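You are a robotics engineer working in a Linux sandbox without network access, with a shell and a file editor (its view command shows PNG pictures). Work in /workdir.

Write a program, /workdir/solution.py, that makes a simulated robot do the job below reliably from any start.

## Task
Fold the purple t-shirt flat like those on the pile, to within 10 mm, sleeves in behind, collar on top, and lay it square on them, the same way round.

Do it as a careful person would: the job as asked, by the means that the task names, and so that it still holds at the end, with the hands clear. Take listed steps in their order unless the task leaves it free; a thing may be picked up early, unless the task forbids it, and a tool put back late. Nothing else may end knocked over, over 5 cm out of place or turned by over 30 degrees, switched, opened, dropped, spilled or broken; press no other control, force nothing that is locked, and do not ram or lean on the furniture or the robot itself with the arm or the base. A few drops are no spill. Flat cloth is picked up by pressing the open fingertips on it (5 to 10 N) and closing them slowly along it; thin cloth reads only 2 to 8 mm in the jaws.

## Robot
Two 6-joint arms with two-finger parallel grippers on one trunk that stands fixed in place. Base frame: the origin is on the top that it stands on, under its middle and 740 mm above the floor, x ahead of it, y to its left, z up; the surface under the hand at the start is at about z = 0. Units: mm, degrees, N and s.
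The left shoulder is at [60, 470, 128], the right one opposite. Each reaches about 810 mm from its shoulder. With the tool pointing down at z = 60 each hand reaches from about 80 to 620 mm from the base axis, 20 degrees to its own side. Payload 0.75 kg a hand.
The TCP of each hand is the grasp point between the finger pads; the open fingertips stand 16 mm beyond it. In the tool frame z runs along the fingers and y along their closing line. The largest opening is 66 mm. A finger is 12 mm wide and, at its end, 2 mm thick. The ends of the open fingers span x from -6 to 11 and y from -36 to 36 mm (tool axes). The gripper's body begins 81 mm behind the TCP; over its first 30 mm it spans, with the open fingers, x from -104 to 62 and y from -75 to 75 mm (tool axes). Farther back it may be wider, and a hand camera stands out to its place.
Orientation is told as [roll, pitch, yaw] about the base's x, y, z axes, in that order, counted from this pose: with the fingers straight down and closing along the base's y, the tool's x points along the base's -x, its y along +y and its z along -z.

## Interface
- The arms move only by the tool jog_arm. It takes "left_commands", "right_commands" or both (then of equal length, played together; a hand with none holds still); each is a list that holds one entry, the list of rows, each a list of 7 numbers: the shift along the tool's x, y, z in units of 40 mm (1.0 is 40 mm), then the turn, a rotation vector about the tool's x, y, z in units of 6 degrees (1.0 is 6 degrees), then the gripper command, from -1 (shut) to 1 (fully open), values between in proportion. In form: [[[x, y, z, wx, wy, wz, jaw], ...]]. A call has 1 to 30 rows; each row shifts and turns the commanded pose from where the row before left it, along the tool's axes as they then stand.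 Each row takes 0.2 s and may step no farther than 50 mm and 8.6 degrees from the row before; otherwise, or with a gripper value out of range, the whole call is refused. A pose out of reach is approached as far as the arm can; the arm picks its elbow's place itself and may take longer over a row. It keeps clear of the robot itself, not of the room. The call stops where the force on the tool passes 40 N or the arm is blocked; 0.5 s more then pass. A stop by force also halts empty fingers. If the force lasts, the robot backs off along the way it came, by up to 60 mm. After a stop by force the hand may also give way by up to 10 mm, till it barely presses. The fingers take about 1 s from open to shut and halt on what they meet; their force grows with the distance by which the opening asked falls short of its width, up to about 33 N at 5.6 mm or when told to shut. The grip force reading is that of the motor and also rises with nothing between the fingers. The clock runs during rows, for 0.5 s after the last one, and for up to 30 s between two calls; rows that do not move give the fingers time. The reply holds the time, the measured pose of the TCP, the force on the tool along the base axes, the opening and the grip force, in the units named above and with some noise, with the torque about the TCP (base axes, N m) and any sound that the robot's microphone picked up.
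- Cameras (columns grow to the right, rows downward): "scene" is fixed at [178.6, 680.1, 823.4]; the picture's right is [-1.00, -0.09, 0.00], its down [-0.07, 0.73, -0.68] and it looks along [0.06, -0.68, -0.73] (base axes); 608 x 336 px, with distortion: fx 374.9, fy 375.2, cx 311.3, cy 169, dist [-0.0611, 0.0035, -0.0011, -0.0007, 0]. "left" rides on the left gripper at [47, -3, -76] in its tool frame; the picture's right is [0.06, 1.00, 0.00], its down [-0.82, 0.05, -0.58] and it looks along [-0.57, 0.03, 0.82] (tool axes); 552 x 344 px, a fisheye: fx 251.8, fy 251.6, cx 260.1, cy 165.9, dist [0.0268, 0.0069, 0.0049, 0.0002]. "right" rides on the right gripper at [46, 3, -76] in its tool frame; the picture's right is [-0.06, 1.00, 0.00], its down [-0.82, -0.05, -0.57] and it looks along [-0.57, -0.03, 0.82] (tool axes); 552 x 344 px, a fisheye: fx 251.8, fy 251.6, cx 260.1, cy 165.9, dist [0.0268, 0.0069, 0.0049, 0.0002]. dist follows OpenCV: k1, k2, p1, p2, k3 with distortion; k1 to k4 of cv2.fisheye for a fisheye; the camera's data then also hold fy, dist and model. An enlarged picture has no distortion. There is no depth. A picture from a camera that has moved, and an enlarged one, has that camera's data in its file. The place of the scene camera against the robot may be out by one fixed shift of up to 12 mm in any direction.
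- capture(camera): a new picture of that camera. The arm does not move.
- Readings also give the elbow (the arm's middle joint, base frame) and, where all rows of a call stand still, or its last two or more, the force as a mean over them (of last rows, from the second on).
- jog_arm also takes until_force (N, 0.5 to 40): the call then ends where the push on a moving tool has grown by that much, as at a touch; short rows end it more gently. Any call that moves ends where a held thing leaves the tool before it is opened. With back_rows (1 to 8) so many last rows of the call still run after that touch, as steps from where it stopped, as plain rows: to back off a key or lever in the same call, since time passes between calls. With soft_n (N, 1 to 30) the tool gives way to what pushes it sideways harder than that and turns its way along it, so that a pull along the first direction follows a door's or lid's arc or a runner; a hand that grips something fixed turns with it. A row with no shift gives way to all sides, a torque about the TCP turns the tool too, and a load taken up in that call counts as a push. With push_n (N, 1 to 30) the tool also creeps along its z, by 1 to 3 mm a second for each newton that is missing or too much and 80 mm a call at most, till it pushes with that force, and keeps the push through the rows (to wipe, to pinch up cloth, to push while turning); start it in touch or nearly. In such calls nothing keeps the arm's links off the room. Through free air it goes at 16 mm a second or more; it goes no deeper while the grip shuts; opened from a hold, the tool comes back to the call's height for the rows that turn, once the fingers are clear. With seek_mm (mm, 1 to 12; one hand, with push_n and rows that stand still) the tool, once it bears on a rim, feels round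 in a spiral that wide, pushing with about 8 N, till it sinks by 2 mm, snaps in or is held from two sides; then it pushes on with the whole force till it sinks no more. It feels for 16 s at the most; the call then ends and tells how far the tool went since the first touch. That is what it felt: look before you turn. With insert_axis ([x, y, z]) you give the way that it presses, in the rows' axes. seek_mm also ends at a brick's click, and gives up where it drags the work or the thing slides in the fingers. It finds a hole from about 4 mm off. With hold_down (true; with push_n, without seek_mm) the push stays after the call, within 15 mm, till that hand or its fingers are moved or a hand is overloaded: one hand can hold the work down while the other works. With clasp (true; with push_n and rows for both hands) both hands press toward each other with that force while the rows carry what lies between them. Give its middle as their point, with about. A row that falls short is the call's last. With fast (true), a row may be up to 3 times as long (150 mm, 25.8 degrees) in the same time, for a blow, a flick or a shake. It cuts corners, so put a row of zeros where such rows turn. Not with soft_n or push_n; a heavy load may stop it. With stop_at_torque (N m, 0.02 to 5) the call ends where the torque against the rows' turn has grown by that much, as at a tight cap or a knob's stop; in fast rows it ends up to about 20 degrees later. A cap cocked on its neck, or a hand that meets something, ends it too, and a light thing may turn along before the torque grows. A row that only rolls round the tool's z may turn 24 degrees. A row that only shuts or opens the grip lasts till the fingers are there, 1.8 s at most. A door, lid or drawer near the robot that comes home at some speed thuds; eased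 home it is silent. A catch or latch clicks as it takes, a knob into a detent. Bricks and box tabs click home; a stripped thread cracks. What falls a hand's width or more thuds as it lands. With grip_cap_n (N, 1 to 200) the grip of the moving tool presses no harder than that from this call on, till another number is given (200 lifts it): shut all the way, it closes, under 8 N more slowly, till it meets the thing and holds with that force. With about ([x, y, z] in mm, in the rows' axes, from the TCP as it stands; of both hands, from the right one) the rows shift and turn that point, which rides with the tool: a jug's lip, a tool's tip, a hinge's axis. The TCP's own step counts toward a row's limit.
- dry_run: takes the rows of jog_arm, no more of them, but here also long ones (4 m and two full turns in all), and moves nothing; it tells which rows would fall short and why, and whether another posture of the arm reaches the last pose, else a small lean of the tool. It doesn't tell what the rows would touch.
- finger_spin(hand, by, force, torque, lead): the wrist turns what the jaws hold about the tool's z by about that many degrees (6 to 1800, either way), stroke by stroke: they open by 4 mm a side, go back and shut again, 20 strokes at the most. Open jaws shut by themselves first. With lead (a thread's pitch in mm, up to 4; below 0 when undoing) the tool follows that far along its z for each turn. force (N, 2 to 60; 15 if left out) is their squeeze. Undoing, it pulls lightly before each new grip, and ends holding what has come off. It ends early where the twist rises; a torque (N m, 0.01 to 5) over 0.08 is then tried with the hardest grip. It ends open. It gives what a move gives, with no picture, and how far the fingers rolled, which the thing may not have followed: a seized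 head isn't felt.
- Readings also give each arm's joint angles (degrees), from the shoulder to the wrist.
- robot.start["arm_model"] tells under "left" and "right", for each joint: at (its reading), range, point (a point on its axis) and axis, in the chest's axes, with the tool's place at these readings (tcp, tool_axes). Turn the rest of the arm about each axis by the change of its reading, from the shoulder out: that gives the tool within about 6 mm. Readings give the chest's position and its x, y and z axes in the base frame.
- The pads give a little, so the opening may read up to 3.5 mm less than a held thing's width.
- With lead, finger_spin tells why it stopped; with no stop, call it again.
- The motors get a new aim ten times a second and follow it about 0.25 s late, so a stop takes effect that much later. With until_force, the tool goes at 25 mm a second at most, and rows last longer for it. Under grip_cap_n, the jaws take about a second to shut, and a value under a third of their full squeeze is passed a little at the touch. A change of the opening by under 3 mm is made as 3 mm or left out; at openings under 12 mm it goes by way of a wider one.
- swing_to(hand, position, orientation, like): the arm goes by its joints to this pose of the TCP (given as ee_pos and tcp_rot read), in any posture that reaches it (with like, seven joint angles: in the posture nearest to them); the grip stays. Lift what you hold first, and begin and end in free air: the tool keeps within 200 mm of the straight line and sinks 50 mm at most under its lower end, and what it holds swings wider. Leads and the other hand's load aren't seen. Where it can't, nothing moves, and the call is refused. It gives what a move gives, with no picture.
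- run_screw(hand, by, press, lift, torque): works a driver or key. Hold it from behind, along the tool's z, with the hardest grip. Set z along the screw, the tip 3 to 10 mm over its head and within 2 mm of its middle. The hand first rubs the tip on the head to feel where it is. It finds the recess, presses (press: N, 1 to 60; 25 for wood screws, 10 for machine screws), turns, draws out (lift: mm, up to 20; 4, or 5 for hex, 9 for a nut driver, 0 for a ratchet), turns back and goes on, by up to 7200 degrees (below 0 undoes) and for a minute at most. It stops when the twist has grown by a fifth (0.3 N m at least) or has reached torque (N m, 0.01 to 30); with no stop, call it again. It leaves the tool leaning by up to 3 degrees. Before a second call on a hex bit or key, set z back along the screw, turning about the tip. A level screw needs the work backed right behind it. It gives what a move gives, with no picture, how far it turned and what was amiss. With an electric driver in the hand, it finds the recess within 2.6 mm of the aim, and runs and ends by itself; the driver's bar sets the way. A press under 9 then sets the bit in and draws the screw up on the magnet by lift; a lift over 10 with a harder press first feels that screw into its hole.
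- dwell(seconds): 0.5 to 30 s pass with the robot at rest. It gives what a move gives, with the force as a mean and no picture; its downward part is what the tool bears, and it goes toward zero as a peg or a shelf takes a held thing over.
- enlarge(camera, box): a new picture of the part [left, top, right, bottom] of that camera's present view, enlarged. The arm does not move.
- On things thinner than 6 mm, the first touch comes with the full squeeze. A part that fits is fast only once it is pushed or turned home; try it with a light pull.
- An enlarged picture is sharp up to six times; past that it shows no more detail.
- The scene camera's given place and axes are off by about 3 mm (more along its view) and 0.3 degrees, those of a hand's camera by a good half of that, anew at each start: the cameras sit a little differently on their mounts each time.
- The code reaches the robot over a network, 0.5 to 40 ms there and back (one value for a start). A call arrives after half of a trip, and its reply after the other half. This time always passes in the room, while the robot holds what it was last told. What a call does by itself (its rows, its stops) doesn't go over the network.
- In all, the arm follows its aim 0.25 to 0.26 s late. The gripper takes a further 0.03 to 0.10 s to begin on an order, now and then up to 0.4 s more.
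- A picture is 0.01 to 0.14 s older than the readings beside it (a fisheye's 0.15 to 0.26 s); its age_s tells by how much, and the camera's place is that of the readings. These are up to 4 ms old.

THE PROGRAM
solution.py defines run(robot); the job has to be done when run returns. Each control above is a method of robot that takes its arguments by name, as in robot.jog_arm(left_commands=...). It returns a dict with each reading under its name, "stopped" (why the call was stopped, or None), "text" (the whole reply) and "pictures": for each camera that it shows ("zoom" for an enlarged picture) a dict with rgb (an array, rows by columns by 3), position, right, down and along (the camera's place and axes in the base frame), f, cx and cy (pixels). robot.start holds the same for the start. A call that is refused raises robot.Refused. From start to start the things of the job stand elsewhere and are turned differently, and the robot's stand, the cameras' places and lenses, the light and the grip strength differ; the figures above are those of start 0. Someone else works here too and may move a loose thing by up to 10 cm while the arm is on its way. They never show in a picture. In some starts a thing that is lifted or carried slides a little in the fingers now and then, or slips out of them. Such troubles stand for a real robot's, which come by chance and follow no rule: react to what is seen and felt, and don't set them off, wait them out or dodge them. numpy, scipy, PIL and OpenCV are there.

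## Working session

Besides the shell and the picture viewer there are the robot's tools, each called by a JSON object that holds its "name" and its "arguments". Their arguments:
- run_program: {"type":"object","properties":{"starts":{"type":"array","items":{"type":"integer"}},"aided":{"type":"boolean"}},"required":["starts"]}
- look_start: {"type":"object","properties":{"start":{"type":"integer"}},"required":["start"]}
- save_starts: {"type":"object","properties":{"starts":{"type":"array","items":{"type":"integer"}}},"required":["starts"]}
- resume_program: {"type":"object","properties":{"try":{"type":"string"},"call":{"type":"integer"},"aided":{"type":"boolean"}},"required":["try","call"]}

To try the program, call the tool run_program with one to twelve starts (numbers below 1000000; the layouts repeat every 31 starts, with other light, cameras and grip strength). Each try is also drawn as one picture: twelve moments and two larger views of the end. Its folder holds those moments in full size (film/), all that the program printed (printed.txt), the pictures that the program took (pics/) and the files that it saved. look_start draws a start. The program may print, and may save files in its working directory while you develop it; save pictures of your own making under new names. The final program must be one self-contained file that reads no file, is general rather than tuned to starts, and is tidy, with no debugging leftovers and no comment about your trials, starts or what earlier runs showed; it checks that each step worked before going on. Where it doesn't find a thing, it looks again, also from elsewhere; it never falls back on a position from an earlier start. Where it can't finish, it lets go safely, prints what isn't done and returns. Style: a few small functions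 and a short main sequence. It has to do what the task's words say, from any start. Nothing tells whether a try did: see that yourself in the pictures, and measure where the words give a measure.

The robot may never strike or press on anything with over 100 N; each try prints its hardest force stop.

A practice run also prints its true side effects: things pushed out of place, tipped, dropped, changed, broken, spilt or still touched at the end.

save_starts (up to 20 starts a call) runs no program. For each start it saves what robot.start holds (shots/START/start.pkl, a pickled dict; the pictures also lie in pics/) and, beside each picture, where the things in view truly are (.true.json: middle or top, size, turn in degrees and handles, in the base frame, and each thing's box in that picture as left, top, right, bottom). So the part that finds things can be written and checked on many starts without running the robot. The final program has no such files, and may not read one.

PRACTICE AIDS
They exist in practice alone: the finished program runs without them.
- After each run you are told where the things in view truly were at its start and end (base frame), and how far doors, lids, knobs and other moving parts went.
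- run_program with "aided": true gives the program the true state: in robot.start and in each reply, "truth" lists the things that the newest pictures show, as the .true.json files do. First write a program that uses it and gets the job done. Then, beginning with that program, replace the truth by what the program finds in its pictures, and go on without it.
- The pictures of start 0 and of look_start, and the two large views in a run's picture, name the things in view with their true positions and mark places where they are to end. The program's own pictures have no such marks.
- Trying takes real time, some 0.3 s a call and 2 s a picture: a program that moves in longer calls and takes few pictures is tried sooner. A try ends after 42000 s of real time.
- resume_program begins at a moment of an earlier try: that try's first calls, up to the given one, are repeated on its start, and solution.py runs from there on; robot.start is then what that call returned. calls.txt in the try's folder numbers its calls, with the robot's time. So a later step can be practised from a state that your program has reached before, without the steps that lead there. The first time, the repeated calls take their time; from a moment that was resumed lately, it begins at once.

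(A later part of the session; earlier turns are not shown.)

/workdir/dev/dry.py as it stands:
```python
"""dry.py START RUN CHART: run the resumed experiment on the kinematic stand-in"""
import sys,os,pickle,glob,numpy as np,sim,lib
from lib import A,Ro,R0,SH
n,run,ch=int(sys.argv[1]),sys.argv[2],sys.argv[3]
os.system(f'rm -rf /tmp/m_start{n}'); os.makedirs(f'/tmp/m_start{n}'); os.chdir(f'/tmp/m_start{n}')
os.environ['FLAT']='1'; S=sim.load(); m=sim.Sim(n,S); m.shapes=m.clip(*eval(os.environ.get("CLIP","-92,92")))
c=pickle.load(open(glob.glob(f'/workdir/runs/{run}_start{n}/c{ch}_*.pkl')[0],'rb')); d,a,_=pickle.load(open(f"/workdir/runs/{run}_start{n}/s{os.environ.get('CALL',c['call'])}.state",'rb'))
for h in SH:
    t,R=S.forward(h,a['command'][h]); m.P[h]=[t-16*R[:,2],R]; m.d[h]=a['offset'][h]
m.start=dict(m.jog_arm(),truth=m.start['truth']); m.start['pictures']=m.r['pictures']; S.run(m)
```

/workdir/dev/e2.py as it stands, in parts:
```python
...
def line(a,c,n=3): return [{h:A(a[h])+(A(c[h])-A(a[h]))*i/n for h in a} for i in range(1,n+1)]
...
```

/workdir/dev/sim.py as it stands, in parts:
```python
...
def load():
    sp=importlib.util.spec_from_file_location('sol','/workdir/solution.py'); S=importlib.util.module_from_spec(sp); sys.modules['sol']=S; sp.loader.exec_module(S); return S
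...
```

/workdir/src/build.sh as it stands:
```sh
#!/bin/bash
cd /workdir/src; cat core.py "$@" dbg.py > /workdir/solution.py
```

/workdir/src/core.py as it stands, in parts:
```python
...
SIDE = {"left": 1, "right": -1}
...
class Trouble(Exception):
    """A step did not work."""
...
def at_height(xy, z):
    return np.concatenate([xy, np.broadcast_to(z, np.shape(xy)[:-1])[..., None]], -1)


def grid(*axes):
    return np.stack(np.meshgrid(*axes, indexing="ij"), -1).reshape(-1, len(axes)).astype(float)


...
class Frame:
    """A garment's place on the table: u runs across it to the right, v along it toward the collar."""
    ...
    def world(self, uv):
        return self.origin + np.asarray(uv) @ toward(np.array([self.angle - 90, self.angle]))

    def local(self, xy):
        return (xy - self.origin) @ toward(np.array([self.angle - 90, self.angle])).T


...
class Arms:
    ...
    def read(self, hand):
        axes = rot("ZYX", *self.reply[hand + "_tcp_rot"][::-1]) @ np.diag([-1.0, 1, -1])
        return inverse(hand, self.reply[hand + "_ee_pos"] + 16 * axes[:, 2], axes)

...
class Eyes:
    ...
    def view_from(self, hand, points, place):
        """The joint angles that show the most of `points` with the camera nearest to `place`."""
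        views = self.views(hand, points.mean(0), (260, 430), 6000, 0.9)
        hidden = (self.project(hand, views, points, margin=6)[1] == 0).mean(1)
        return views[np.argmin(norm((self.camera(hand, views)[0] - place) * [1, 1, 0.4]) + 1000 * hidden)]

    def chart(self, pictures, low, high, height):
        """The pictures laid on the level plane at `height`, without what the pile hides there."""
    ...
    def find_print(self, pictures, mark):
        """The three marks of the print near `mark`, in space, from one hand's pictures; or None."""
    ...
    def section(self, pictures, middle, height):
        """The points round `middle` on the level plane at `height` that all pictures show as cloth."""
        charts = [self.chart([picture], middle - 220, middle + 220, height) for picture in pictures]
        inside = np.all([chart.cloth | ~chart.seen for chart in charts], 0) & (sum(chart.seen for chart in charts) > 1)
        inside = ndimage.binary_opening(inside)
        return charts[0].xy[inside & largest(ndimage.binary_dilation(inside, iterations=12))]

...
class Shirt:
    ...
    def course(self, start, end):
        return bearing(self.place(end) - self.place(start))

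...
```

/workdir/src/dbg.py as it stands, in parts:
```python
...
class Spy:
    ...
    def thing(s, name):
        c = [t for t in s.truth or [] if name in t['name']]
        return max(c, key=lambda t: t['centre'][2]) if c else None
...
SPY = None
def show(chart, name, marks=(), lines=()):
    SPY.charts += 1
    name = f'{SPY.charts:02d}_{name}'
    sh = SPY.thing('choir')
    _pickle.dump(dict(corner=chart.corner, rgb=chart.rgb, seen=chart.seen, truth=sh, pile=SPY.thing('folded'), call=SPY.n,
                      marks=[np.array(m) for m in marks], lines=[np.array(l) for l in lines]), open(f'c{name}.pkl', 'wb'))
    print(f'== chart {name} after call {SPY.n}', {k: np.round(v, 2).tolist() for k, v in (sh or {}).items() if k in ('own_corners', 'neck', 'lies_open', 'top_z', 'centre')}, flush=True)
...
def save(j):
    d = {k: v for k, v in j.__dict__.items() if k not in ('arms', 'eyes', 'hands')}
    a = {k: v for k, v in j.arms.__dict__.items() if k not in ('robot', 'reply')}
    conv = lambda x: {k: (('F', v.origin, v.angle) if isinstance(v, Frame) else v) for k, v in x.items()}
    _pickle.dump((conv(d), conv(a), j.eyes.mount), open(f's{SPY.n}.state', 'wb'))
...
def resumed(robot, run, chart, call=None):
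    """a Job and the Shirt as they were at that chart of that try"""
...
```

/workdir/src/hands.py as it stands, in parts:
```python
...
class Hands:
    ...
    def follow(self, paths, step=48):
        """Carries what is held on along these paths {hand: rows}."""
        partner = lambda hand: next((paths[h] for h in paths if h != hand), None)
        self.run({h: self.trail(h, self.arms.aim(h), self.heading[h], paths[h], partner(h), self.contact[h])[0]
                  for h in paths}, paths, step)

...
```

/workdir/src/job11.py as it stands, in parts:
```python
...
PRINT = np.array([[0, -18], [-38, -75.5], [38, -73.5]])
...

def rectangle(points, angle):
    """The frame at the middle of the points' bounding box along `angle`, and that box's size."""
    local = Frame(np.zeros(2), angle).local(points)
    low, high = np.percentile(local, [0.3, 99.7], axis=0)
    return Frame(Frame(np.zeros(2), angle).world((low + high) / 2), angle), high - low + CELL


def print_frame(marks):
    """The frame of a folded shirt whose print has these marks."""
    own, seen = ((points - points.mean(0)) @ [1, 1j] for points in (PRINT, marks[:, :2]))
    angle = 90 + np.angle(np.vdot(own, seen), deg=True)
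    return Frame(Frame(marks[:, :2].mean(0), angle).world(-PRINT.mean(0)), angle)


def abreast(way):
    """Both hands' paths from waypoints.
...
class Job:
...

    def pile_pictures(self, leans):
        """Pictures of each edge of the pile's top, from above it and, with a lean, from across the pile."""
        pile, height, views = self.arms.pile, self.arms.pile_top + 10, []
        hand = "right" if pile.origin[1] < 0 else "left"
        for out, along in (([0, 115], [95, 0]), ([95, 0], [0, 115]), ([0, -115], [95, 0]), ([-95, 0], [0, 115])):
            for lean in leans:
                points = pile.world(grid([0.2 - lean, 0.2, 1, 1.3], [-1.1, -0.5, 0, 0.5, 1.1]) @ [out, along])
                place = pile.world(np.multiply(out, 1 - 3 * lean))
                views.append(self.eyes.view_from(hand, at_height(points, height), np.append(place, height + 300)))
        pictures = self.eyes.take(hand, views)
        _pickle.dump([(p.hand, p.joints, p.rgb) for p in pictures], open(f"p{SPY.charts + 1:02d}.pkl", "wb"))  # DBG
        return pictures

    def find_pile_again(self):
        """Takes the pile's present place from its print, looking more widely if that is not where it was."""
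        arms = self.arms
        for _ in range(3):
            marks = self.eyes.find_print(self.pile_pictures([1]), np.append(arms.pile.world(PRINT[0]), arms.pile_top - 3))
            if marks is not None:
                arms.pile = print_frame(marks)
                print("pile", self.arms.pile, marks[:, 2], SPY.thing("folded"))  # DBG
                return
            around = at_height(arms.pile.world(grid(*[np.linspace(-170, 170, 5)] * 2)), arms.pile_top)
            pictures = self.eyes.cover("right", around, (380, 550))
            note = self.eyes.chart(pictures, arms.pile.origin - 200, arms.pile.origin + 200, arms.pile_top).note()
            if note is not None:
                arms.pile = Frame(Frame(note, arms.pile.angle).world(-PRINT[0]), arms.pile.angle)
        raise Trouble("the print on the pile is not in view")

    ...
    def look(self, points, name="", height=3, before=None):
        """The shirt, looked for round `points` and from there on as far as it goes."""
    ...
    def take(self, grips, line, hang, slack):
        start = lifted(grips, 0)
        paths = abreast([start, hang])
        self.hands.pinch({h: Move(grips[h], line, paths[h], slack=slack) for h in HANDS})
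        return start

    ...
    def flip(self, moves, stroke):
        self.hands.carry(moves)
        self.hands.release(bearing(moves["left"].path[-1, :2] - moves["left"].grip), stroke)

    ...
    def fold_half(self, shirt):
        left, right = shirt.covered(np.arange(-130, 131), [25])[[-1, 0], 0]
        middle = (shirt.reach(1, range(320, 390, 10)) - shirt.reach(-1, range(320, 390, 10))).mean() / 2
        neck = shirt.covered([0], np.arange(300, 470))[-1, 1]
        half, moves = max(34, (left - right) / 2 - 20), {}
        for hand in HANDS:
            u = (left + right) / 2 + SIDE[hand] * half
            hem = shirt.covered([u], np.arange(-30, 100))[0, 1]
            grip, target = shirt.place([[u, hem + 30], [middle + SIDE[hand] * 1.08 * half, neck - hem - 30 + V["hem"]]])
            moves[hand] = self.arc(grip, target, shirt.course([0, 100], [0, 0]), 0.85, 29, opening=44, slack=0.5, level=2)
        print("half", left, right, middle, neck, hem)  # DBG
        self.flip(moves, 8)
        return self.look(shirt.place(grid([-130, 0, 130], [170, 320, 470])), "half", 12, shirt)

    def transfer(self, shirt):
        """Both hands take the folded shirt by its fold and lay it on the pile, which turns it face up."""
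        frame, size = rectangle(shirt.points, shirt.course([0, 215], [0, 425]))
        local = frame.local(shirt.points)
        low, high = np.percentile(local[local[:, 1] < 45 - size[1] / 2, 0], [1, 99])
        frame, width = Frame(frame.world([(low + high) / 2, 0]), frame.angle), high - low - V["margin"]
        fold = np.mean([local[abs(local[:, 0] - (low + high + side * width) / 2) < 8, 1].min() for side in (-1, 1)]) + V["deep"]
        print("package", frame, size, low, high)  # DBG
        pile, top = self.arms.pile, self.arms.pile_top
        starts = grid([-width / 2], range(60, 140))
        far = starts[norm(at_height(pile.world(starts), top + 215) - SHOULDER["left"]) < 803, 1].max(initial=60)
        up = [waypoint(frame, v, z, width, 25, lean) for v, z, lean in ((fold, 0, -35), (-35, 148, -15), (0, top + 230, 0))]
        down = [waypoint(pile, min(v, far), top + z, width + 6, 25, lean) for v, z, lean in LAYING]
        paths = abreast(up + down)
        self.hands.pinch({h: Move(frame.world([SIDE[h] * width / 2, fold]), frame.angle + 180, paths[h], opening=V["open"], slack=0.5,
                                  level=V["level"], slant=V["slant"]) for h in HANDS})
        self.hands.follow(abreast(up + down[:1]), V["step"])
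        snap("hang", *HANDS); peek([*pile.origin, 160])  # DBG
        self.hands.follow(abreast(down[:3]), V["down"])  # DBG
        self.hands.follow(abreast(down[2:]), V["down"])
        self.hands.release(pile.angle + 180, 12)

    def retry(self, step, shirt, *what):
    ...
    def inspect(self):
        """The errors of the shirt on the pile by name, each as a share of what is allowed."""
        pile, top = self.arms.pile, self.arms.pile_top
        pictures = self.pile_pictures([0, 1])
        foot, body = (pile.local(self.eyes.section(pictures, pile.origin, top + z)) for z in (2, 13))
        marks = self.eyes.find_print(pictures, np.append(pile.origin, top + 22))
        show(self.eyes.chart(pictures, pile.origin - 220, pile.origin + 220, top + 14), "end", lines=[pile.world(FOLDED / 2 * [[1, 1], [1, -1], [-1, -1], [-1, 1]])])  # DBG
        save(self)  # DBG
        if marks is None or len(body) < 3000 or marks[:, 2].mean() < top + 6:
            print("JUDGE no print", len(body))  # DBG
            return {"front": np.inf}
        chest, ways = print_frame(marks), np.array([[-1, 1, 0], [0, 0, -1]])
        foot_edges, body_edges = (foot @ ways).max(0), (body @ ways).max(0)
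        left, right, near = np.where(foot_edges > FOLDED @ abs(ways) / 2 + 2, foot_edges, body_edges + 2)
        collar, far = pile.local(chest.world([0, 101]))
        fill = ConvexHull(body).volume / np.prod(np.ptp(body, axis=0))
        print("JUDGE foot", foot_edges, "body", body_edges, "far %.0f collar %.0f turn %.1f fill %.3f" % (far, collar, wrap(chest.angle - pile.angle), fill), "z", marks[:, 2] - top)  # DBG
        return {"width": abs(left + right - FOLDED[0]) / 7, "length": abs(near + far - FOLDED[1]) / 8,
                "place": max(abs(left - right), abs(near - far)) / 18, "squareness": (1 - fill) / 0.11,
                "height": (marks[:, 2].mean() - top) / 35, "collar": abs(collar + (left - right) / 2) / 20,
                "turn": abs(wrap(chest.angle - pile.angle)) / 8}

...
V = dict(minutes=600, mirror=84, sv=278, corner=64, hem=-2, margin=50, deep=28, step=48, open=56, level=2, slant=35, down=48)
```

```bash
cd /workdir; cut -c1-230 runs/029_start12/log.txt | grep -v "snap\|take<"; cd dev; python3 hull.py 026 026/12 027/12 029/12 2>&1 | grep -v "dz -30\|dz 7\|dz 22"
```

```text
Sun Jan  3 01:36:54 2027
{'minutes': 600, 'mirror': 84, 'sv': 278, 'corner': 64, 'hem': -2, 'margin': 50, 'deep': 28, 'step': 48, 'open': 56, 'level': 2, 'slant': 35, 'down': 48}
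package Frame(origin=array([187.1, 212.2]), angle=np.float64(160.4201642299776)) [171.2 206.3] -80.78233197901527 85.08808409364687
touch 76 {'left': (array([273., 243.]), 340, array([ 159., -230.,   81.,   42.,   42.,  -10.]), array([ -76.,   45.,   63.,  -48.,   25., -153.])), 'right': (array([234., 134.]), 340, array([ 206., -342.,   81.,   42.,   23.,   36
#1 touch<pinch<transfer<retry t=885.5 dt=7.6 real=4 | l p=[341, 330, 196] F=[-4, 2, -2] gap=58.4 | r p=[299, 17, 198] F=[0, 0, 2] gap=59.8
#2 touch<pinch<transfer<retry t=888.4 dt=2.9 real=2 | l p=[310, 226, 62] F=[1, 0, 2] gap=55.6 | r p=[269, 112, 53] F=[-4, -7, 0] gap=56.7
#3 touch<pinch<transfer<retry t=889.9 dt=1.5 real=5 | l p=[308, 229, 25] F=[1, -1, 1] gap=55.6 | r p=[266, 120, 30] F=[-2, -3, 2] gap=56.7
lag {'left': array([-1.9, -0.1,  0.4]), 'right': array([1.6, 1.1, 0.9])}
#4 pinch<transfer<retry t=892.6 dt=2.7 real=30 | l p=[295, 236, 10] F=[7, -1, 17] gap=10.1 | r p=[255, 131, 16] F=[2, 0, 9] gap=7.7
#7 follow<transfer<retry t=898.0 dt=5.4 real=57 | l p=[350, -142, 309] F=[-4, 4, -3] gap=7.7 | r p=[404, -258, 311] F=[-5, 1, -3] gap=7.0
   off {'left': [-8.0, 2.0, 5.0], 'right': [-7.0, 6.0, 6.0]}
#11 follow<transfer<retry t=899.3 dt=1.3 real=12 | l p=[305, -165, 260] F=[1, -4, 2] gap=7.7 | r p=[352, -284, 257] F=[2, 4, 2] gap=7.0
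   off {'left': [-3.0, 2.0, 11.0], 'right': [-4.0, 2.0, 8.0]}
#12 follow<transfer<retry t=901.4 dt=2.1 real=24 | l p=[160, -227, 98] F=[0, 3, 0] gap=7.7 | r p=[201, -350, 100] F=[0, 4, 2] gap=7.0
   off {'left': [6.0, -0.0, 5.0], 'right': [1.0, 0.0, 5.0]}
#15 rise<release<transfer<retry t=903.5 dt=2.1 real=21 | l p=[129, -237, 197] F=[1, -2, -2] gap=29.7 | r p=[175, -365, 216] F=[-1, 0, -2] gap=30.1
== chart 01_end after call 33 {'centre': [242.0, -275.0, 79.0], 'top_z': 103.0, 'own_corners': [[297.0, -225.0, 64.0], [356.0, -278.0, 69.0], [235.0, -217.0, 86.0], [278.0, -323.0, 79.0]], 'lies_open': 0.25, 'neck': [353.0, -250.0
JUDGE foot [ 86.1 105.6 116.3] body [ 82.5 104.5 115.3] far 100 collar 34 turn -9.9 fill 0.921 z [31.9 30.4 27.6]
ERRORS {'width': 0.15, 'length': 1.46, 'place': 1.17, 'squareness': 0.72, 'height': 0.86, 'collar': 1.18, 'turn': 1.24}
touch 3 {'right': (array([ 155., -249.]), 113, array([ 155., -249.,  200.,    0.,    0.,    0.]), array([ 66., -22., 114.,   0.,  88.,  44.]))}
#34 touch<<module> t=939.3 dt=5.2 real=3 | r p=[161, -253, 134] F=[1, 0, 1] gap=63.7
#35 touch<<module> t=940.5 dt=1.2 real=4 | r p=[162, -250, 98] F=[0, 1, 2] gap=63.7
lag {'right': array([ 0.6, -0.7, -0.6])}
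#36 <module><_run_code t=941.6 dt=1.1 real=11 | r p=[162, -250, 88] F=[-1, 1, 2] gap=63.7
#37 rise<<module> t=942.8 dt=1.2 real=11 | r p=[161, -254, 202] F=[0, 0, -1] gap=63.7
103.0 [242.0, -275.0, 78.0]
touch 2 {'right': (array([ 190., -332.]), 113, array([ 190., -332.,  200.,    0.,    0.,    0.]), array([ 47., -32., 122.,   0.,  90.,  24.]))}
#39 touch<<module> t=944.8 dt=2.0 real=3 | r p=[195, -335, 136] F=[-1, 0, 2] gap=63.7
#40 touch<<module> t=946.1 dt=1.3 real=7 | r p=[194, -336, 100] F=[0, 1, 2] gap=63.7
lag {'right': array([-0.5, -1.8,  0.6])}
#41 <module><_run_code t=947.3 dt=1.2 real=12 | r p=[195, -337, 90] F=[0, 1, 2] gap=63.7
#42 rise<<module> t=948.4 dt=1.1 real=10 | r p=[193, -339, 208] F=[0, -1, -2] gap=63.7
102.0 [242.0, -276.0, 78.0]
touch 3 {'right': (array([ 218., -212.]), 113, array([ 218., -212.,  200.,    0.,    0.,    0.]), array([ 58., -10., 104.,   0.,  87.,  36.]))}
#44 touch<<module> t=950.5 dt=2.1 real=1 | r p=[222, -213, 136] F=[0, 1, 1] gap=63.7
#45 touch<<module> t=951.8 dt=1.3 real=6 | r p=[224, -216, 98] F=[-1, 0, 2] gap=63.7
lag {'right': array([ 1.4, -2.1, -0.9])}
#46 <module><_run_code t=953.0 dt=1.2 real=19 | r p=[225, -215, 88] F=[-1, 2, 10] gap=63.3
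#47 rise<<module> t=954.1 dt=1.1 real=14 | r p=[224, -219, 202] F=[2, 0, -3] gap=66.1
103.0 [242.0, -276.0, 78.0]
touch 1 {'right': (array([ 260., -314.]), 113, array([ 260., -314.,  200.,    0.,    0.,    0.]), array([ 38., -19., 112.,   0.,  87.,  15.]))}
#49 touch<<module> t=956.2 dt=2.1 real=1 | r p=[263, -317, 137] F=[0, 1, 1] gap=66.1
#50 touch<<module> t=957.6 dt=1.4 real=5 | r p=[266, -319, 100] F=[-1, 1, 2] gap=66.1
lag {'right': array([ 1.4, -2.9,  0.6])}
#51 <module><_run_code t=958.7 dt=1.1 real=13 | r p=[266, -319, 89] F=[-2, 0, 4] gap=65.8
#52 rise<<module> t=959.9 dt=1.2 real=12 | r p=[264, -321, 205] F=[0, 0, -1] gap=66.1
103.0 [242.0, -277.0, 77.0]
== chart 02_end after call 70 {'centre': [242.0, -277.0, 77.0], 'top_z': 103.0, 'own_corners': [[297.0, -225.0, 64.0], [356.0, -281.0, 68.0], [235.0, -219.0, 84.0], [278.0, -326.0, 75.0]], 'lies_open': 0.26, 'neck': [352.0, -255.0
JUDGE foot [ 86.5 108.5 121.1] body [ 81.2 108.2 119.5] far 98 collar 39 turn -9.8 fill 0.906 z [30.6 32.6 28.5]
ERRORS {'width': 0.38, 'length': 1.21, 'place': 1.41, 'squareness': 0.86, 'height': 0.87, 'collar': 1.32, 'turn': 1.23}
END Sun Jan  3 01:42:37 2027
12 01 cams [[-6, 179, 473], [232, -9, 420], [-22, -105, 416], [-2, 97, 380], [-30, -167, 490], [-71, -10, 376], [-138, -28, 443], [65, -24, 397]] neck [34. 90.] 2.0
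   dz 0 u [-87. 109.] v [-117.  102.] size [197. 221.] fill 0.70
   dz 13 u [-83. 107.] v [-118.   97.] size [191. 216.] fill 0.71
   dz 32 u [-73. 100.] v [-116.   85.] size [173. 202.] fill 0.69
12 01 cams [[72, -24, 395], [-140, -31, 444], [-76, -8, 377], [-31, -168, 487], [-3, 97, 382], [-22, -108, 418], [233, -16, 421], [-12, 177, 471]] neck [27. 90.] 6.0
   dz 0 u [-88. 112.] v [-117.  102.] size [201. 219.] fill 0.70
   dz 13 u [-83. 111.] v [-116.   99.] size [196. 216.] fill 0.71
   dz 32 u [-72. 107.] v [-112.   87.] size [180. 199.] fill 0.71
12 01 cams [[71, -25, 396], [-141, -28, 440], [-73, -6, 376], [-33, -168, 489], [-2, 97, 382], [-22, -107, 422], [230, -13, 422], [-6, 177, 473]] neck [32. 90.] 2.0
   dz 0 u [-87. 106.] v [-117.   99.] size [194. 217.] fill 0.70
   dz 13 u [-83. 104.] v [-115.   96.] size [188. 213.] fill 0.71
   dz 32 u [-73.  97.] v [-110.   83.] size [171. 195.] fill 0.72
12 02 cams [[79, -4, 372], [-37, 200, 384], [-219, 9, 483], [-71, -1, 366], [-5, -108, 419], [-14, 113, 418], [229, -26, 504], [-74, -299, 470]] neck [36. 87.] 2.0
   dz 0 u [-87. 108.] v [-121.   96.] size [196. 218.] fill 0.72
   dz 13 u [-81. 108.] v [-120.   95.] size [190. 215.] fill 0.71
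   dz 32 u [-71. 100.] v [-108.   76.] size [172. 184.] fill 0.68
```

View /tmp/a.png

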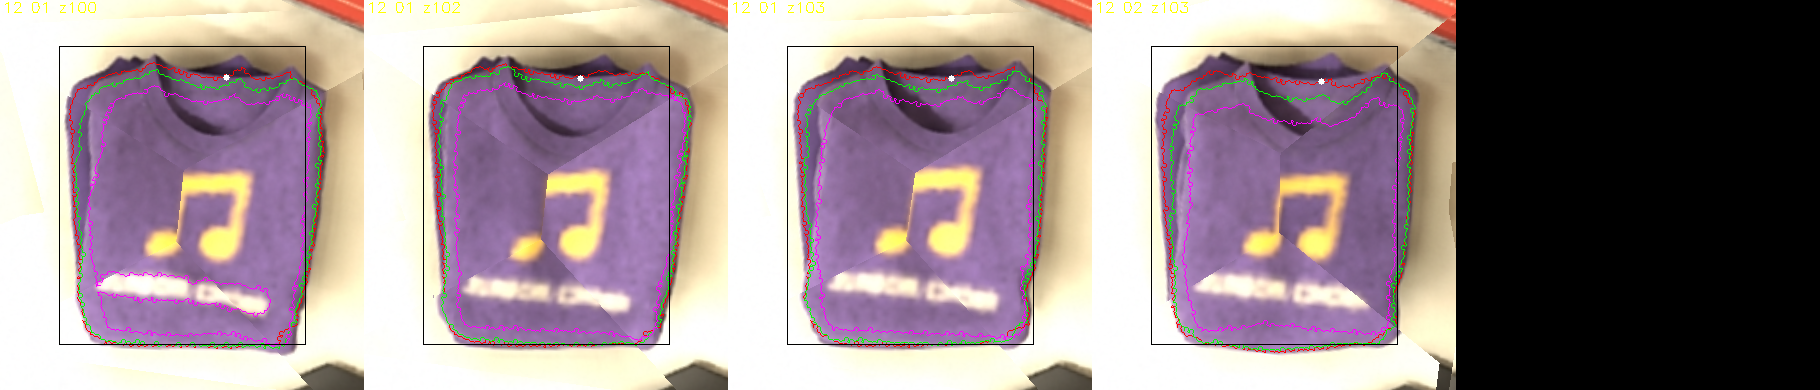

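```bash
cd /workdir/dev; python3 - <<'E'
import pickle,glob,numpy as np,cv2,sim
S=sim.load(); np.set_printoptions(precision=0,suppress=True)
F=S.Frame(np.array([187.1,212.2]),160.42); ims=[]
for f in sorted(glob.glob('/workdir/runs/025_start12/c1[0-5]_*.pkl'))[::1]:
    c=pickle.load(open(f,'rb')); t=c['truth']; L=lambda p:F.local(np.array(p)[...,:2])
    print(f[-14:],'neck',L(t['neck']),'corners',L(t['own_corners']).tolist().__repr__()[:0],L(t['own_corners']).ravel())
    sc=1.2; uu,vv=np.meshgrid(np.arange(520*sc)/sc-260,140-np.arange(500*sc)/sc); W=(F.world(np.stack([uu,vv],-1))-c['corner'])/2
    im=cv2.remap(c['rgb'],W[...,1].astype('f4'),W[...,0].astype('f4'),cv2.INTER_LINEAR)[...,::-1].copy()
    px=lambda uv:tuple(int(x) for x in ((uv[0]+260)*sc,(140-uv[1])*sc))
    cv2.line(im,px((0,140)),px((0,-360)),(0,255,0)); cv2.circle(im,px(L(t['neck'])),3,(255,255,255),-1)
    for p in ([273,243],[234,134]): cv2.circle(im,px(L(p)),3,(0,0,255),-1)
    ims.append(im)
cv2.imwrite('/tmp/a.png',np.vstack([np.hstack(ims[:3]),np.hstack(ims[3:6])]))
E
```

```text
c10_smooth.pkl neck [-15.  83.] corners  [ 129. -338. -176. -336. -239.  -15.  230.  -14.]
c11_sleeve.pkl neck [-17.  81.] corners  [ 128. -337. -177. -289.   48.  -40.  229.  -12.]
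c12_corner.pkl neck [-17.  81.] corners  [ 131. -336.   -8. -318.   48.  -41.  229.  -12.]
c13_sleeve.pkl neck [-18.  81.] corners  [  99. -339.   -7. -318.   42.  -47.  -75.  -26.]
c14_corner.pkl neck [-18.  79.] corners  [ -47. -325.   -5. -319.   42.  -48.  -74.  -29.]
2/c15_half.pkl neck [-23.  79.] corners  [-28.  89.   1.  90.  49. -39. -70. -23.]
```

View /tmp/a.png

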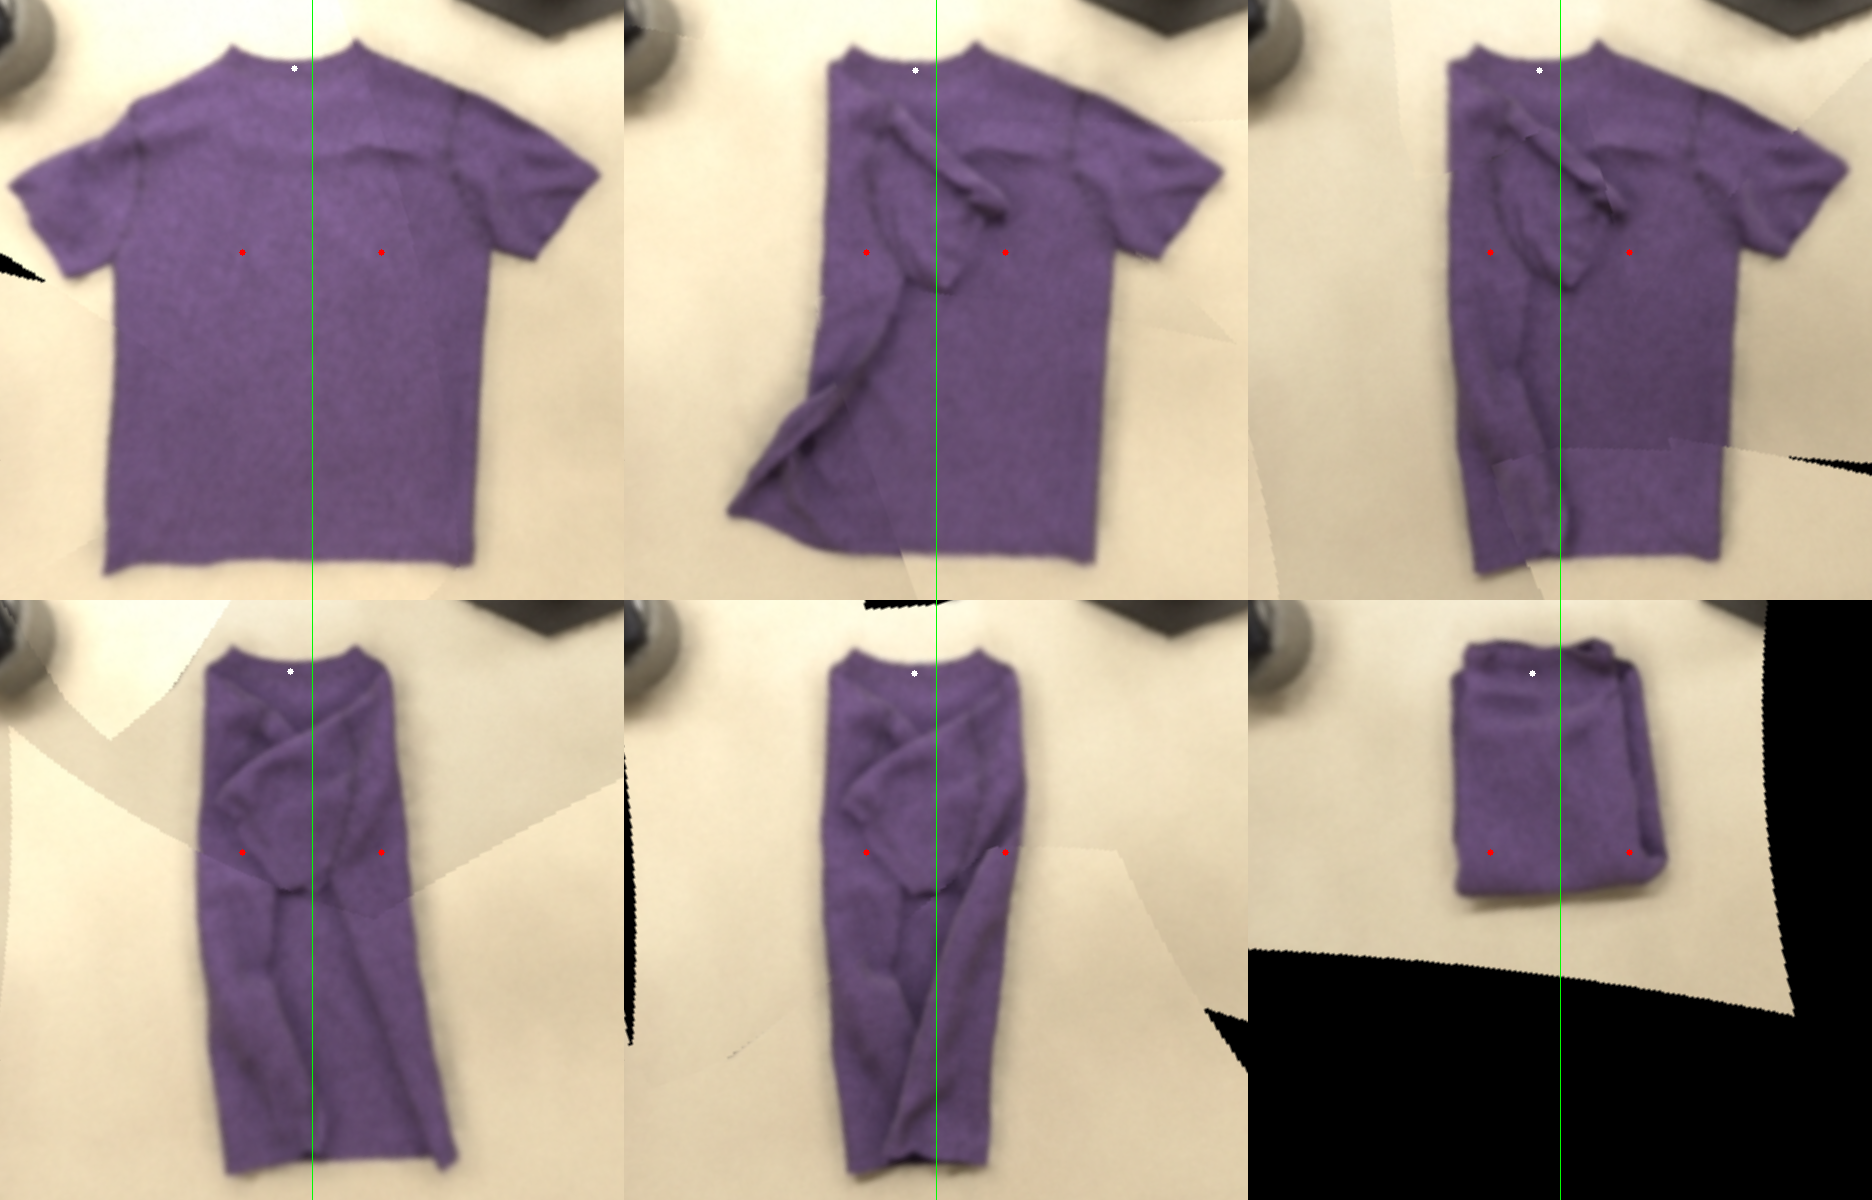

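```bash
cd /workdir/src; python3 - <<'E'
def rep(a,b):
    global s
    assert s.count(a)==1,(a,s.count(a))
    s=s.replace(a,b)
s=open('job11.py').read()
a=s.index("def rectangle"); b=s.index("def print_frame"); s=s[:a]+s[b:]
a=s.index("    def pile_pictures"); b=s.index("    def find_pile_again")
s=s[:a]+'''    def edge_pictures(self, frame, height, leans):
        """Pictures of each edge of a folded shirt, from above that edge and, with a lean, from across the shirt."""
        hand, views = "right" if frame.origin[1] < 0 else "left", []
        for out, along in (([0, 115], [95, 0]), ([95, 0], [0, 115]), ([0, -115], [95, 0]), ([-95, 0], [0, 115])):
            for lean in leans:
                points = frame.world(grid([0.2 - lean, 0.2, 1, 1.3], [-1.1, -0.5, 0, 0.5, 1.1]) @ [out, along])
                place = frame.world(np.multiply(out, 1 - 3 * lean))
                views.append(self.eyes.view_from(hand, at_height(points, height), np.append(place, height + 300)))
        pictures = self.eyes.take(hand, views)
        _pickle.dump([(p.hand, p.joints, p.rgb) for p in pictures], open(f"p{SPY.charts + 1:02d}.pkl", "wb"))  # DBG
        return pictures

'''+s[b:]
rep("marks = self.eyes.find_print(self.pile_pictures([1]), np.append(arms.pile.world(PRINT[0]), arms.pile_top - 3))",
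    "pictures = self.edge_pictures(arms.pile, arms.pile_top + 10, [1])\n            marks = self.eyes.find_print(pictures, np.append(arms.pile.world(PRINT[0]), arms.pile_top - 3))")
rep("self.pile_pictures([0, 1])","self.edge_pictures(pile, top + 10, [0, 1])")
rep('''        self.flip(moves, 8)
        return self.look(shirt.place(grid([-130, 0, 130], [170, 320, 470])), "half", 12, shirt)
''','''        self.flip(moves, 8)
        return shirt

    def find_package(self, shirt):
        """The frame along the middle of the folded shirt, from its fold on, and its width at the fold."""
        rough = Frame(shirt.place([0, 320]), shirt.course([0, 215], [0, 425]))
        pictures = self.edge_pictures(rough, 12, [0])
        points = self.eyes.section(pictures, rough.origin, 12)
        if not 7000 < len(points) < 12000:
            raise Trouble("the shirt did not stay folded")
        u, v = rough.local(points).T
        slope, offset = np.polyfit(*(c[abs(v - v.min() - 95) < 70] for c in (v, u)), 1)
        frame = Frame(rough.world([offset, 0]), rough.angle - np.degrees(slope))
        u, v = frame.local(points).T
        width = np.ptp(u[v < v.min() + 45])
        fold = np.mean([v[abs(u - side * (width / 2 - 25)) < 8].min() for side in (-1, 1)])
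        show(self.eyes.chart(pictures, rough.origin - 220, rough.origin + 220, 12), "package", lines=[frame.world([[0, fold], [0, v.max()]])])  # DBG
        print("package", len(points), "turn %.1f width %.0f %.0f length %.0f" % (-np.degrees(slope), width, np.ptp(u), v.max() - fold), "neck", frame.local(np.array(SPY.thing("choir")["neck"][:2])) - [0, fold] if SPY.truth else "")  # DBG
        save(self)  # DBG
        return Frame(frame.world([0, fold]), frame.angle), width
''')
a=s.index("        frame, size = rectangle"); b=s.index("        starts = grid([-width")
s=s[:a]+'''        frame, width = self.find_package(shirt)
        pile, top, width = self.arms.pile, self.arms.pile_top, width - V["margin"]
'''+s[b:]
rep("((fold, 0, -35), (-35, 148, -15), (0, top + 230, 0))","((V[\"deep\"], 0, -35), (70, 148, -15), (105, top + 230, 0))")
rep("frame.world([SIDE[h] * width / 2, fold])","frame.world([SIDE[h] * width / 2, V[\"deep\"]])")
rep('''        self.hands.follow(abreast(down[:3]), V["down"])  # DBG
        self.hands.follow(abreast(down[2:]), V["down"])
''','''        self.hands.follow(abreast(down), V["down"])
''')
rep("hem=-2","hem=-30")
open('job11.py','w').write(s)
E
cat > x8.py <<'E'


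def job(robot):
    print(V)
    j, shirt = resumed(robot, "025", "15", 203)
    j.retry(j.transfer, shirt)
    print("ERRORS", {k: round(float(v), 2) for k, v in j.inspect().items()})
E
./build.sh hands.py job11.py x8.py; cat ../dev/sim.py
```

```text
"""kinematic stand-in with a flat painted table: python sim.py START"""
import sys,os,pickle,json,importlib.util,numpy as np,cv2
sys.path.insert(0,'/workdir/dev'); import lib
from lib import A,Ro,R0,SH
S_clip=lambda s,a,b:s.S.Frame(A([505.,110]),161).world(np.c_[s.S.PATTERN[:,0].clip(-92,92),s.S.PATTERN[:,1].clip(a,b)])
class Sim:
    class Refused(Exception): pass
    def __init__(s,n,S):
        s.S=S; s.start=pickle.load(open(f'/workdir/shots/{n}/start.pkl','rb')); s.start['truth']=json.load(open(f'/workdir/shots/{n}/pics/000_scene.true.json'))['things']
        s.r=dict(s.start); s.P={h:list(lib.pose(s.r,h)) for h in SH}; s.rng=np.random.default_rng(n)
        s.d={h:np.r_[0,0,0,s.rng.uniform(-4,4,3)] for h in SH}; s.log=[]
        s.mount={h:(s.P[h][1].T@(c['position']-s.P[h][0]),s.P[h][1].T@np.c_[c['right'],c['down'],c['along']]) for h,c in s.start['pictures'].items() if h in SH}
        t=max([t for t in s.start['truth'] if 'folded' in t['name']],key=lambda t:t['centre'][2]); s.pile=S.Frame(A(t['centre'][:2]),t['yaw']+90)
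        s.shapes=[A([t for t in s.start['truth'] if 'choir' in t['name']][0]['corners'])[:,:2]]
        F=S.Frame; P=S.PATTERN; box=lambda a,b,c,d:A([[a,c],[b,c],[b,d],[a,d]],float); f=F(A([505.,110]),161); g=F(A([190.,230]),-21)
        rope=[A([[345,520],[290,200],[340,90],[400,250]],float)]; tri=[F(A([627.,236]),207).world(np.c_[P[:,0],P[:,1].clip(200,500)])]
        clip=lambda a,b,c=0:[f.world(np.c_[P[:,0].clip(a,b),P[:,1].clip(c,500)])]
        s.script=[rope,tri,clip(-300,300)]; s.clip=clip; s.tail=True
        s.tri=F(A([520.,60]),140)
        if os.environ.get('FLAT'): s.shapes=clip(-300,300); s.script=[]; s.d={h:np.zeros(6) for h in SH}
    def jog_arm(s,**k):
        r=dict(s.r); r['text']=''; s.log.append(k)
        for h in SH:
            for row in k.get(h+'_commands',[[]])[0]:
                assert np.linalg.norm(row[:3])*40<=50 and np.linalg.norm(row[3:6])*6<=8.6 and abs(row[6])<=1,row
                p,R=s.P[h]; s.P[h]=[p+R@row[:3]*40,R@Ro.from_rotvec(A(row[3:6])*6,degrees=True).as_matrix()]
                if not lib.ok(h,*s.P[h],0): s.bad=getattr(s,'bad',0)+1; (s.bad<4) and print('   sim: unreachable',h,s.P[h][0].round(),lib.ik(h,*s.P[h]))
                r[h+'_finger_gap']=max(3,33*(row[6]+1))
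            r[h+'_ee_pos']=s.P[h][0].round(1).tolist(); r[h+'_tcp_rot']=Ro.from_matrix(s.P[h][1]@R0).as_euler('xyz',degrees=True).round(1).tolist()
        if any(s.r[h+'_finger_gap']<4<r[h+'_finger_gap'] for h in SH) and s.script: s.shapes=s.script.pop(0)
        elif not s.script and any(s.r[h+'_finger_gap']<4<r[h+'_finger_gap'] for h in SH):
            import traceback; fr=sys._getframe(); L={}
            while fr: L[fr.f_code.co_name]=fr.f_locals; fr=fr.f_back
            if 'fold_corner' in L: s.shapes=s.clip(-92,300) if L['fold_corner']['side']<0 else s.clip(-92,92)
            if 'fold_side' in L: s.shapes=s.clip(-92,300)
            if 'fold_half' in L: s.shapes=s.clip(-92,92,205)
            if 'fold_down' in L: s.shapes=[A(s.clip(-92,92)[0]*0+S_clip(s,0,222))]
            if 'transfer' in L or 'carry_over' in L: s.shapes=[]
            if 'take_back' in L: raise TimeoutError('done')
        r['time']+=0.5+0.2*max(len(k.get(h+'_commands',[[]])[0]) for h in SH); s.r=r; return r
    def enlarge(s,**k): return {}
    def capture(s,camera):
        if camera=='scene': return {}
        h=camera; p,R=s.P[h]; t,R=s.S.forward(h,s.S.inverse(h,p+16*R[:,2],R)+s.d[h]); p=t-16*R[:,2]
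        c=dict(s.start['pictures'][h]); c['position']=p+R@s.mount[h][0]; c['right'],c['down'],c['along']=(R@s.mount[h][1]).T
        im=np.full((344*2,552*2,3),(200,190,170),np.uint8)
        def poly(P,z,col):
            P=np.concatenate([np.linspace(a,b,12) for a,b in zip(P,np.roll(P,-1,0))]); u=lib.project(c,np.c_[P,np.full(len(P),z)])
            cv2.fillPoly(im,[((u*2+.5)*16).astype(np.int32)],col,cv2.LINE_AA,4)
        box=lambda a,b,v=0:s.pile.world(A([[-a,v-b],[a,v-b],[a,v+b],[-a,v+b]]))
        for P in s.shapes: poly(P,3,(90,60,130))
        poly(box(94,114),62,(90,60,130)); poly(box(20,22,-19),62,(220,170,60)); poly(box(67,5,-74),62,(210,200,210))
        c['rgb']=cv2.resize(im,(552,344),interpolation=cv2.INTER_AREA); return {'pictures':{h:c}}
def load():
    sp=importlib.util.spec_from_file_location('sol','/workdir/solution.py'); S=importlib.util.module_from_spec(sp); sys.modules['sol']=S; sp.loader.exec_module(S); return S
if __name__=='__main__':
    n=int(sys.argv[1]); os.system(f'rm -rf /tmp/m_start{n}'); os.makedirs(f'/tmp/m_start{n}'); os.chdir(f'/tmp/m_start{n}')
    S=load(); m=Sim(n,S); S.run(m); print(m.d)
```

```bash
cd /workdir/dev;  CALL=203 CLIP="-84,84,215" timeout 500 python3 dry.py 12 025 15 2>&1 | tail -5; cut -c1-200 /tmp/m_start12/log.txt | grep -v "snap" | head -32
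```

```text
Sun Jan  3 01:46:44 2027
{'minutes': 600, 'mirror': 84, 'sv': 278, 'corner': 64, 'hem': -30, 'margin': 50, 'deep': 28, 'step': 48, 'open': 56, 'level': 2, 'slant': 35, 'down': 48}
#1 take<edge_pictures<find_package<transfer t=6.0 dt=5.5 real=0 | l p=[173, 130, 208] F=[0, 0, 0] gap=66.0 | r p=[290, -515, 303] F=[0, 0, 1] gap=66.0 
#3 take<edge_pictures<find_package<transfer t=9.9 dt=3.9 real=0 | l p=[304, 157, 283] F=[0, 0, 0] gap=66.0 
#5 take<edge_pictures<find_package<transfer t=12.2 dt=2.3 real=0 | l p=[111, 207, 308] F=[0, 0, 0] gap=66.0 
#7 take<edge_pictures<find_package<transfer t=13.9 dt=1.7 real=0 | l p=[237, 264, 270] F=[0, 0, 0] gap=66.0 
== chart 01_package after call 8 {'centre': [107.0, 166.0, 30.0], 'top_z': 78.0, 'own_corners': [[80.0, 190.0, 2.0], [111.0, 240.0, 2.0], [79.0, 213.0, 23.0], [139.0, 153.0, 1.0]], 'lies_open': 0.21, 
package 7605 turn -0.3 width 159 160 length 203 neck [-14.1 131.7]
touch 89 {'left': (array([284., 240.]), 340, array([ 160., -233.,   81.,   42.,   42.,  -10.]), array([ -76.,   46.,   62.,  -47.,   25., -154.])), 'right': (array([247., 138.]), 340, array([ 205., -3
#9 touch<pinch<transfer<retry t=20.4 dt=6.5 real=0 | l p=[321, 276, 174] F=[0, 0, 0] gap=57.17647058823529 | r p=[317, 0, 196] F=[0, 0, 1] gap=57.17647058823529 
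#10 touch<pinch<transfer<retry t=22.5 dt=2.1 real=0 | l p=[321, 225, 56] F=[0, 0, 0] gap=56.0 | r p=[278, 123, 61] F=[0, 0, 1] gap=56.0 
#11 touch<pinch<transfer<retry t=23.6 dt=1.1 real=0 | l p=[320, 226, 24] F=[0, 0, 0] gap=56.0 | r p=[277, 123, 29] F=[0, 0, 1] gap=56.0 
lag {'left': array([-0.1,  0.1, -0. ]), 'right': array([ 0.,  0., -0.])}
#12 pinch<transfer<retry t=25.7 dt=2.1 real=0 | l p=[299, 234, 1] F=[0, 0, 0] gap=3 | r p=[256, 130, 1] F=[0, 0, 1] gap=3 
#15 follow<transfer<retry t=30.8 dt=5.1 real=0 | l p=[359, -145, 318] F=[0, 0, 0] gap=3 | r p=[410, -262, 309] F=[0, 0, 1] gap=3 
   off {'left': [0.0, 1.0, 14.0], 'right': [1.0, -1.0, 3.0]}
#19 follow<transfer<retry t=33.3 dt=2.5 real=0 | l p=[154, -231, 103] F=[0, 0, 0] gap=3 | r p=[198, -346, 93] F=[0, 0, 1] gap=3 
   off {'left': [-2.0, -1.0, 11.0], 'right': [-1.0, 0.0, -2.0]}
#22 rise<release<transfer<retry t=35.2 dt=1.9 real=0 | l p=[129, -238, 224] F=[0, 0, 0] gap=30.0 | r p=[177, -358, 218] F=[0, 0, 1] gap=30.0 
#23 take<edge_pictures<inspect t=41.7 dt=6.5 real=0 | l p=[342, 480, 304] F=[0, 0, 0] gap=30.0 | r p=[282, -354, 300] F=[0, 0, 1] gap=63.75 
#24 take<edge_pictures<inspect t=43.0 dt=1.3 real=0 | l p=[304, 516, 306] F=[0, 0, 0] gap=30.0 | r p=[289, -350, 308] F=[0, 0, 1] gap=66.0 
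#26 take<edge_pictures<inspect t=45.3 dt=2.3 real=0 | r p=[196, -131, 326] F=[0, 0, 1] gap=66.0 
#28 take<edge_pictures<inspect t=47.4 dt=2.1 real=0 | r p=[226, -177, 336] F=[0, 0, 1] gap=66.0 
#30 take<edge_pictures<inspect t=53.9 dt=6.5 real=0 | r p=[154, -284, 316] F=[0, 0, 1] gap=66.0 
#31 take<edge_pictures<inspect t=54.8 dt=0.9 real=0 | l p=[304, 516, 306] F=[0, 0, 0] gap=30.0 | r p=[154, -284, 316] F=[0, 0, 1] gap=66.0 
#33 take<edge_pictures<inspect t=56.3 dt=1.5 real=0 | r p=[99, -292, 392] F=[0, 0, 1] gap=66.0 
#35 take<edge_pictures<inspect t=58.4 dt=2.1 real=0 | r p=[329, -210, 302] F=[0, 0, 1] gap=66.0 
#37 take<edge_pictures<inspect t=60.9 dt=2.5 real=0 | r p=[369, -428, 305] F=[0, 0, 1] gap=66.0 
#39 take<edge_pictures<inspect t=63.4 dt=2.5 real=0 | r p=[380, -197, 347] F=[0, 0, 1] gap=66.0 
== chart 02_end after call 40 {'centre': [107.0, 166.0, 30.0], 'top_z': 78.0, 'own_corners': [[80.0, 190.0, 2.0], [111.0, 240.0, 2.0], [79.0, 213.0, 23.0], [139.0, 153.0, 1.0]], 'lies_open': 0.21, 'ne
JUDGE no print 7850
ERRORS {'front': inf}
```

```bash
cd /workdir/src; sed -i 's/if not 7000 < len(points) < 12000/if not 6000 < len(points) < 12000/' job11.py; ./build.sh hands.py job11.py x8.py
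```

```text
(no output)
```

{"name": "resume_program", "arguments": {"try": "025_start12", "call": 469, "aided": true}}

```text
start 12: the program ran to its end; ended at 945 s after 40 calls; force stops 0; side effects: none; picture: runs/030_start12/film.png
truly, at the start (base frame, mm): purple choir t-shirt middle [107.0, 166.0, 30.0], its own corners (two of the hem, then the upper outer ends) [[80.0, 190.0, 2.0], [111.0, 240.0, 2.0], [79.0, 213.0, 23.0], [139.0, 153.0, 1.0]], the middle of its top edge [163.0, 211.0, 3.0], 21% lying open; music book middle [557.0, -403.0, 24.0], turned -1.0 degrees; music book middle [558.0, -403.0, 8.0], turned -1.0 degrees; folded purple t-shirt middle [257.0, -259.0, 52.0], turned -67.0 degrees; folded purple t-shirt middle [256.0, -263.0, 31.0], turned -66.0 degrees; folded purple t-shirt middle [264.0, -264.0, 10.0], turned -69.0 degrees; stock box middle [630.0, 500.0, 28.0], turned -95.0 degrees
truly, at the end (base frame, mm): purple choir t-shirt middle [237.0, -267.0, 79.0], its own corners (two of the hem, then the upper outer ends) [[319.0, -226.0, 73.0], [353.0, -264.0, 73.0], [222.0, -209.0, 76.0], [275.0, -313.0, 80.0]], the middle of its top edge [348.0, -233.0, 64.0], 25% lying open; folded purple t-shirt middle [257.0, -259.0, 52.0], turned -67.0 degrees; folded purple t-shirt middle [256.0, -263.0, 31.0], turned -66.0 degrees; folded purple t-shirt middle [264.0, -264.0, 10.0], turned -69.0 degrees; music book middle [557.0, -403.0, 24.0], turned -1.0 degrees; stock box middle [630.0, 500.0, 28.0], turned -95.0 degrees; music book middle [558.0, -403.0, 8.0], turned -1.0 degrees
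```

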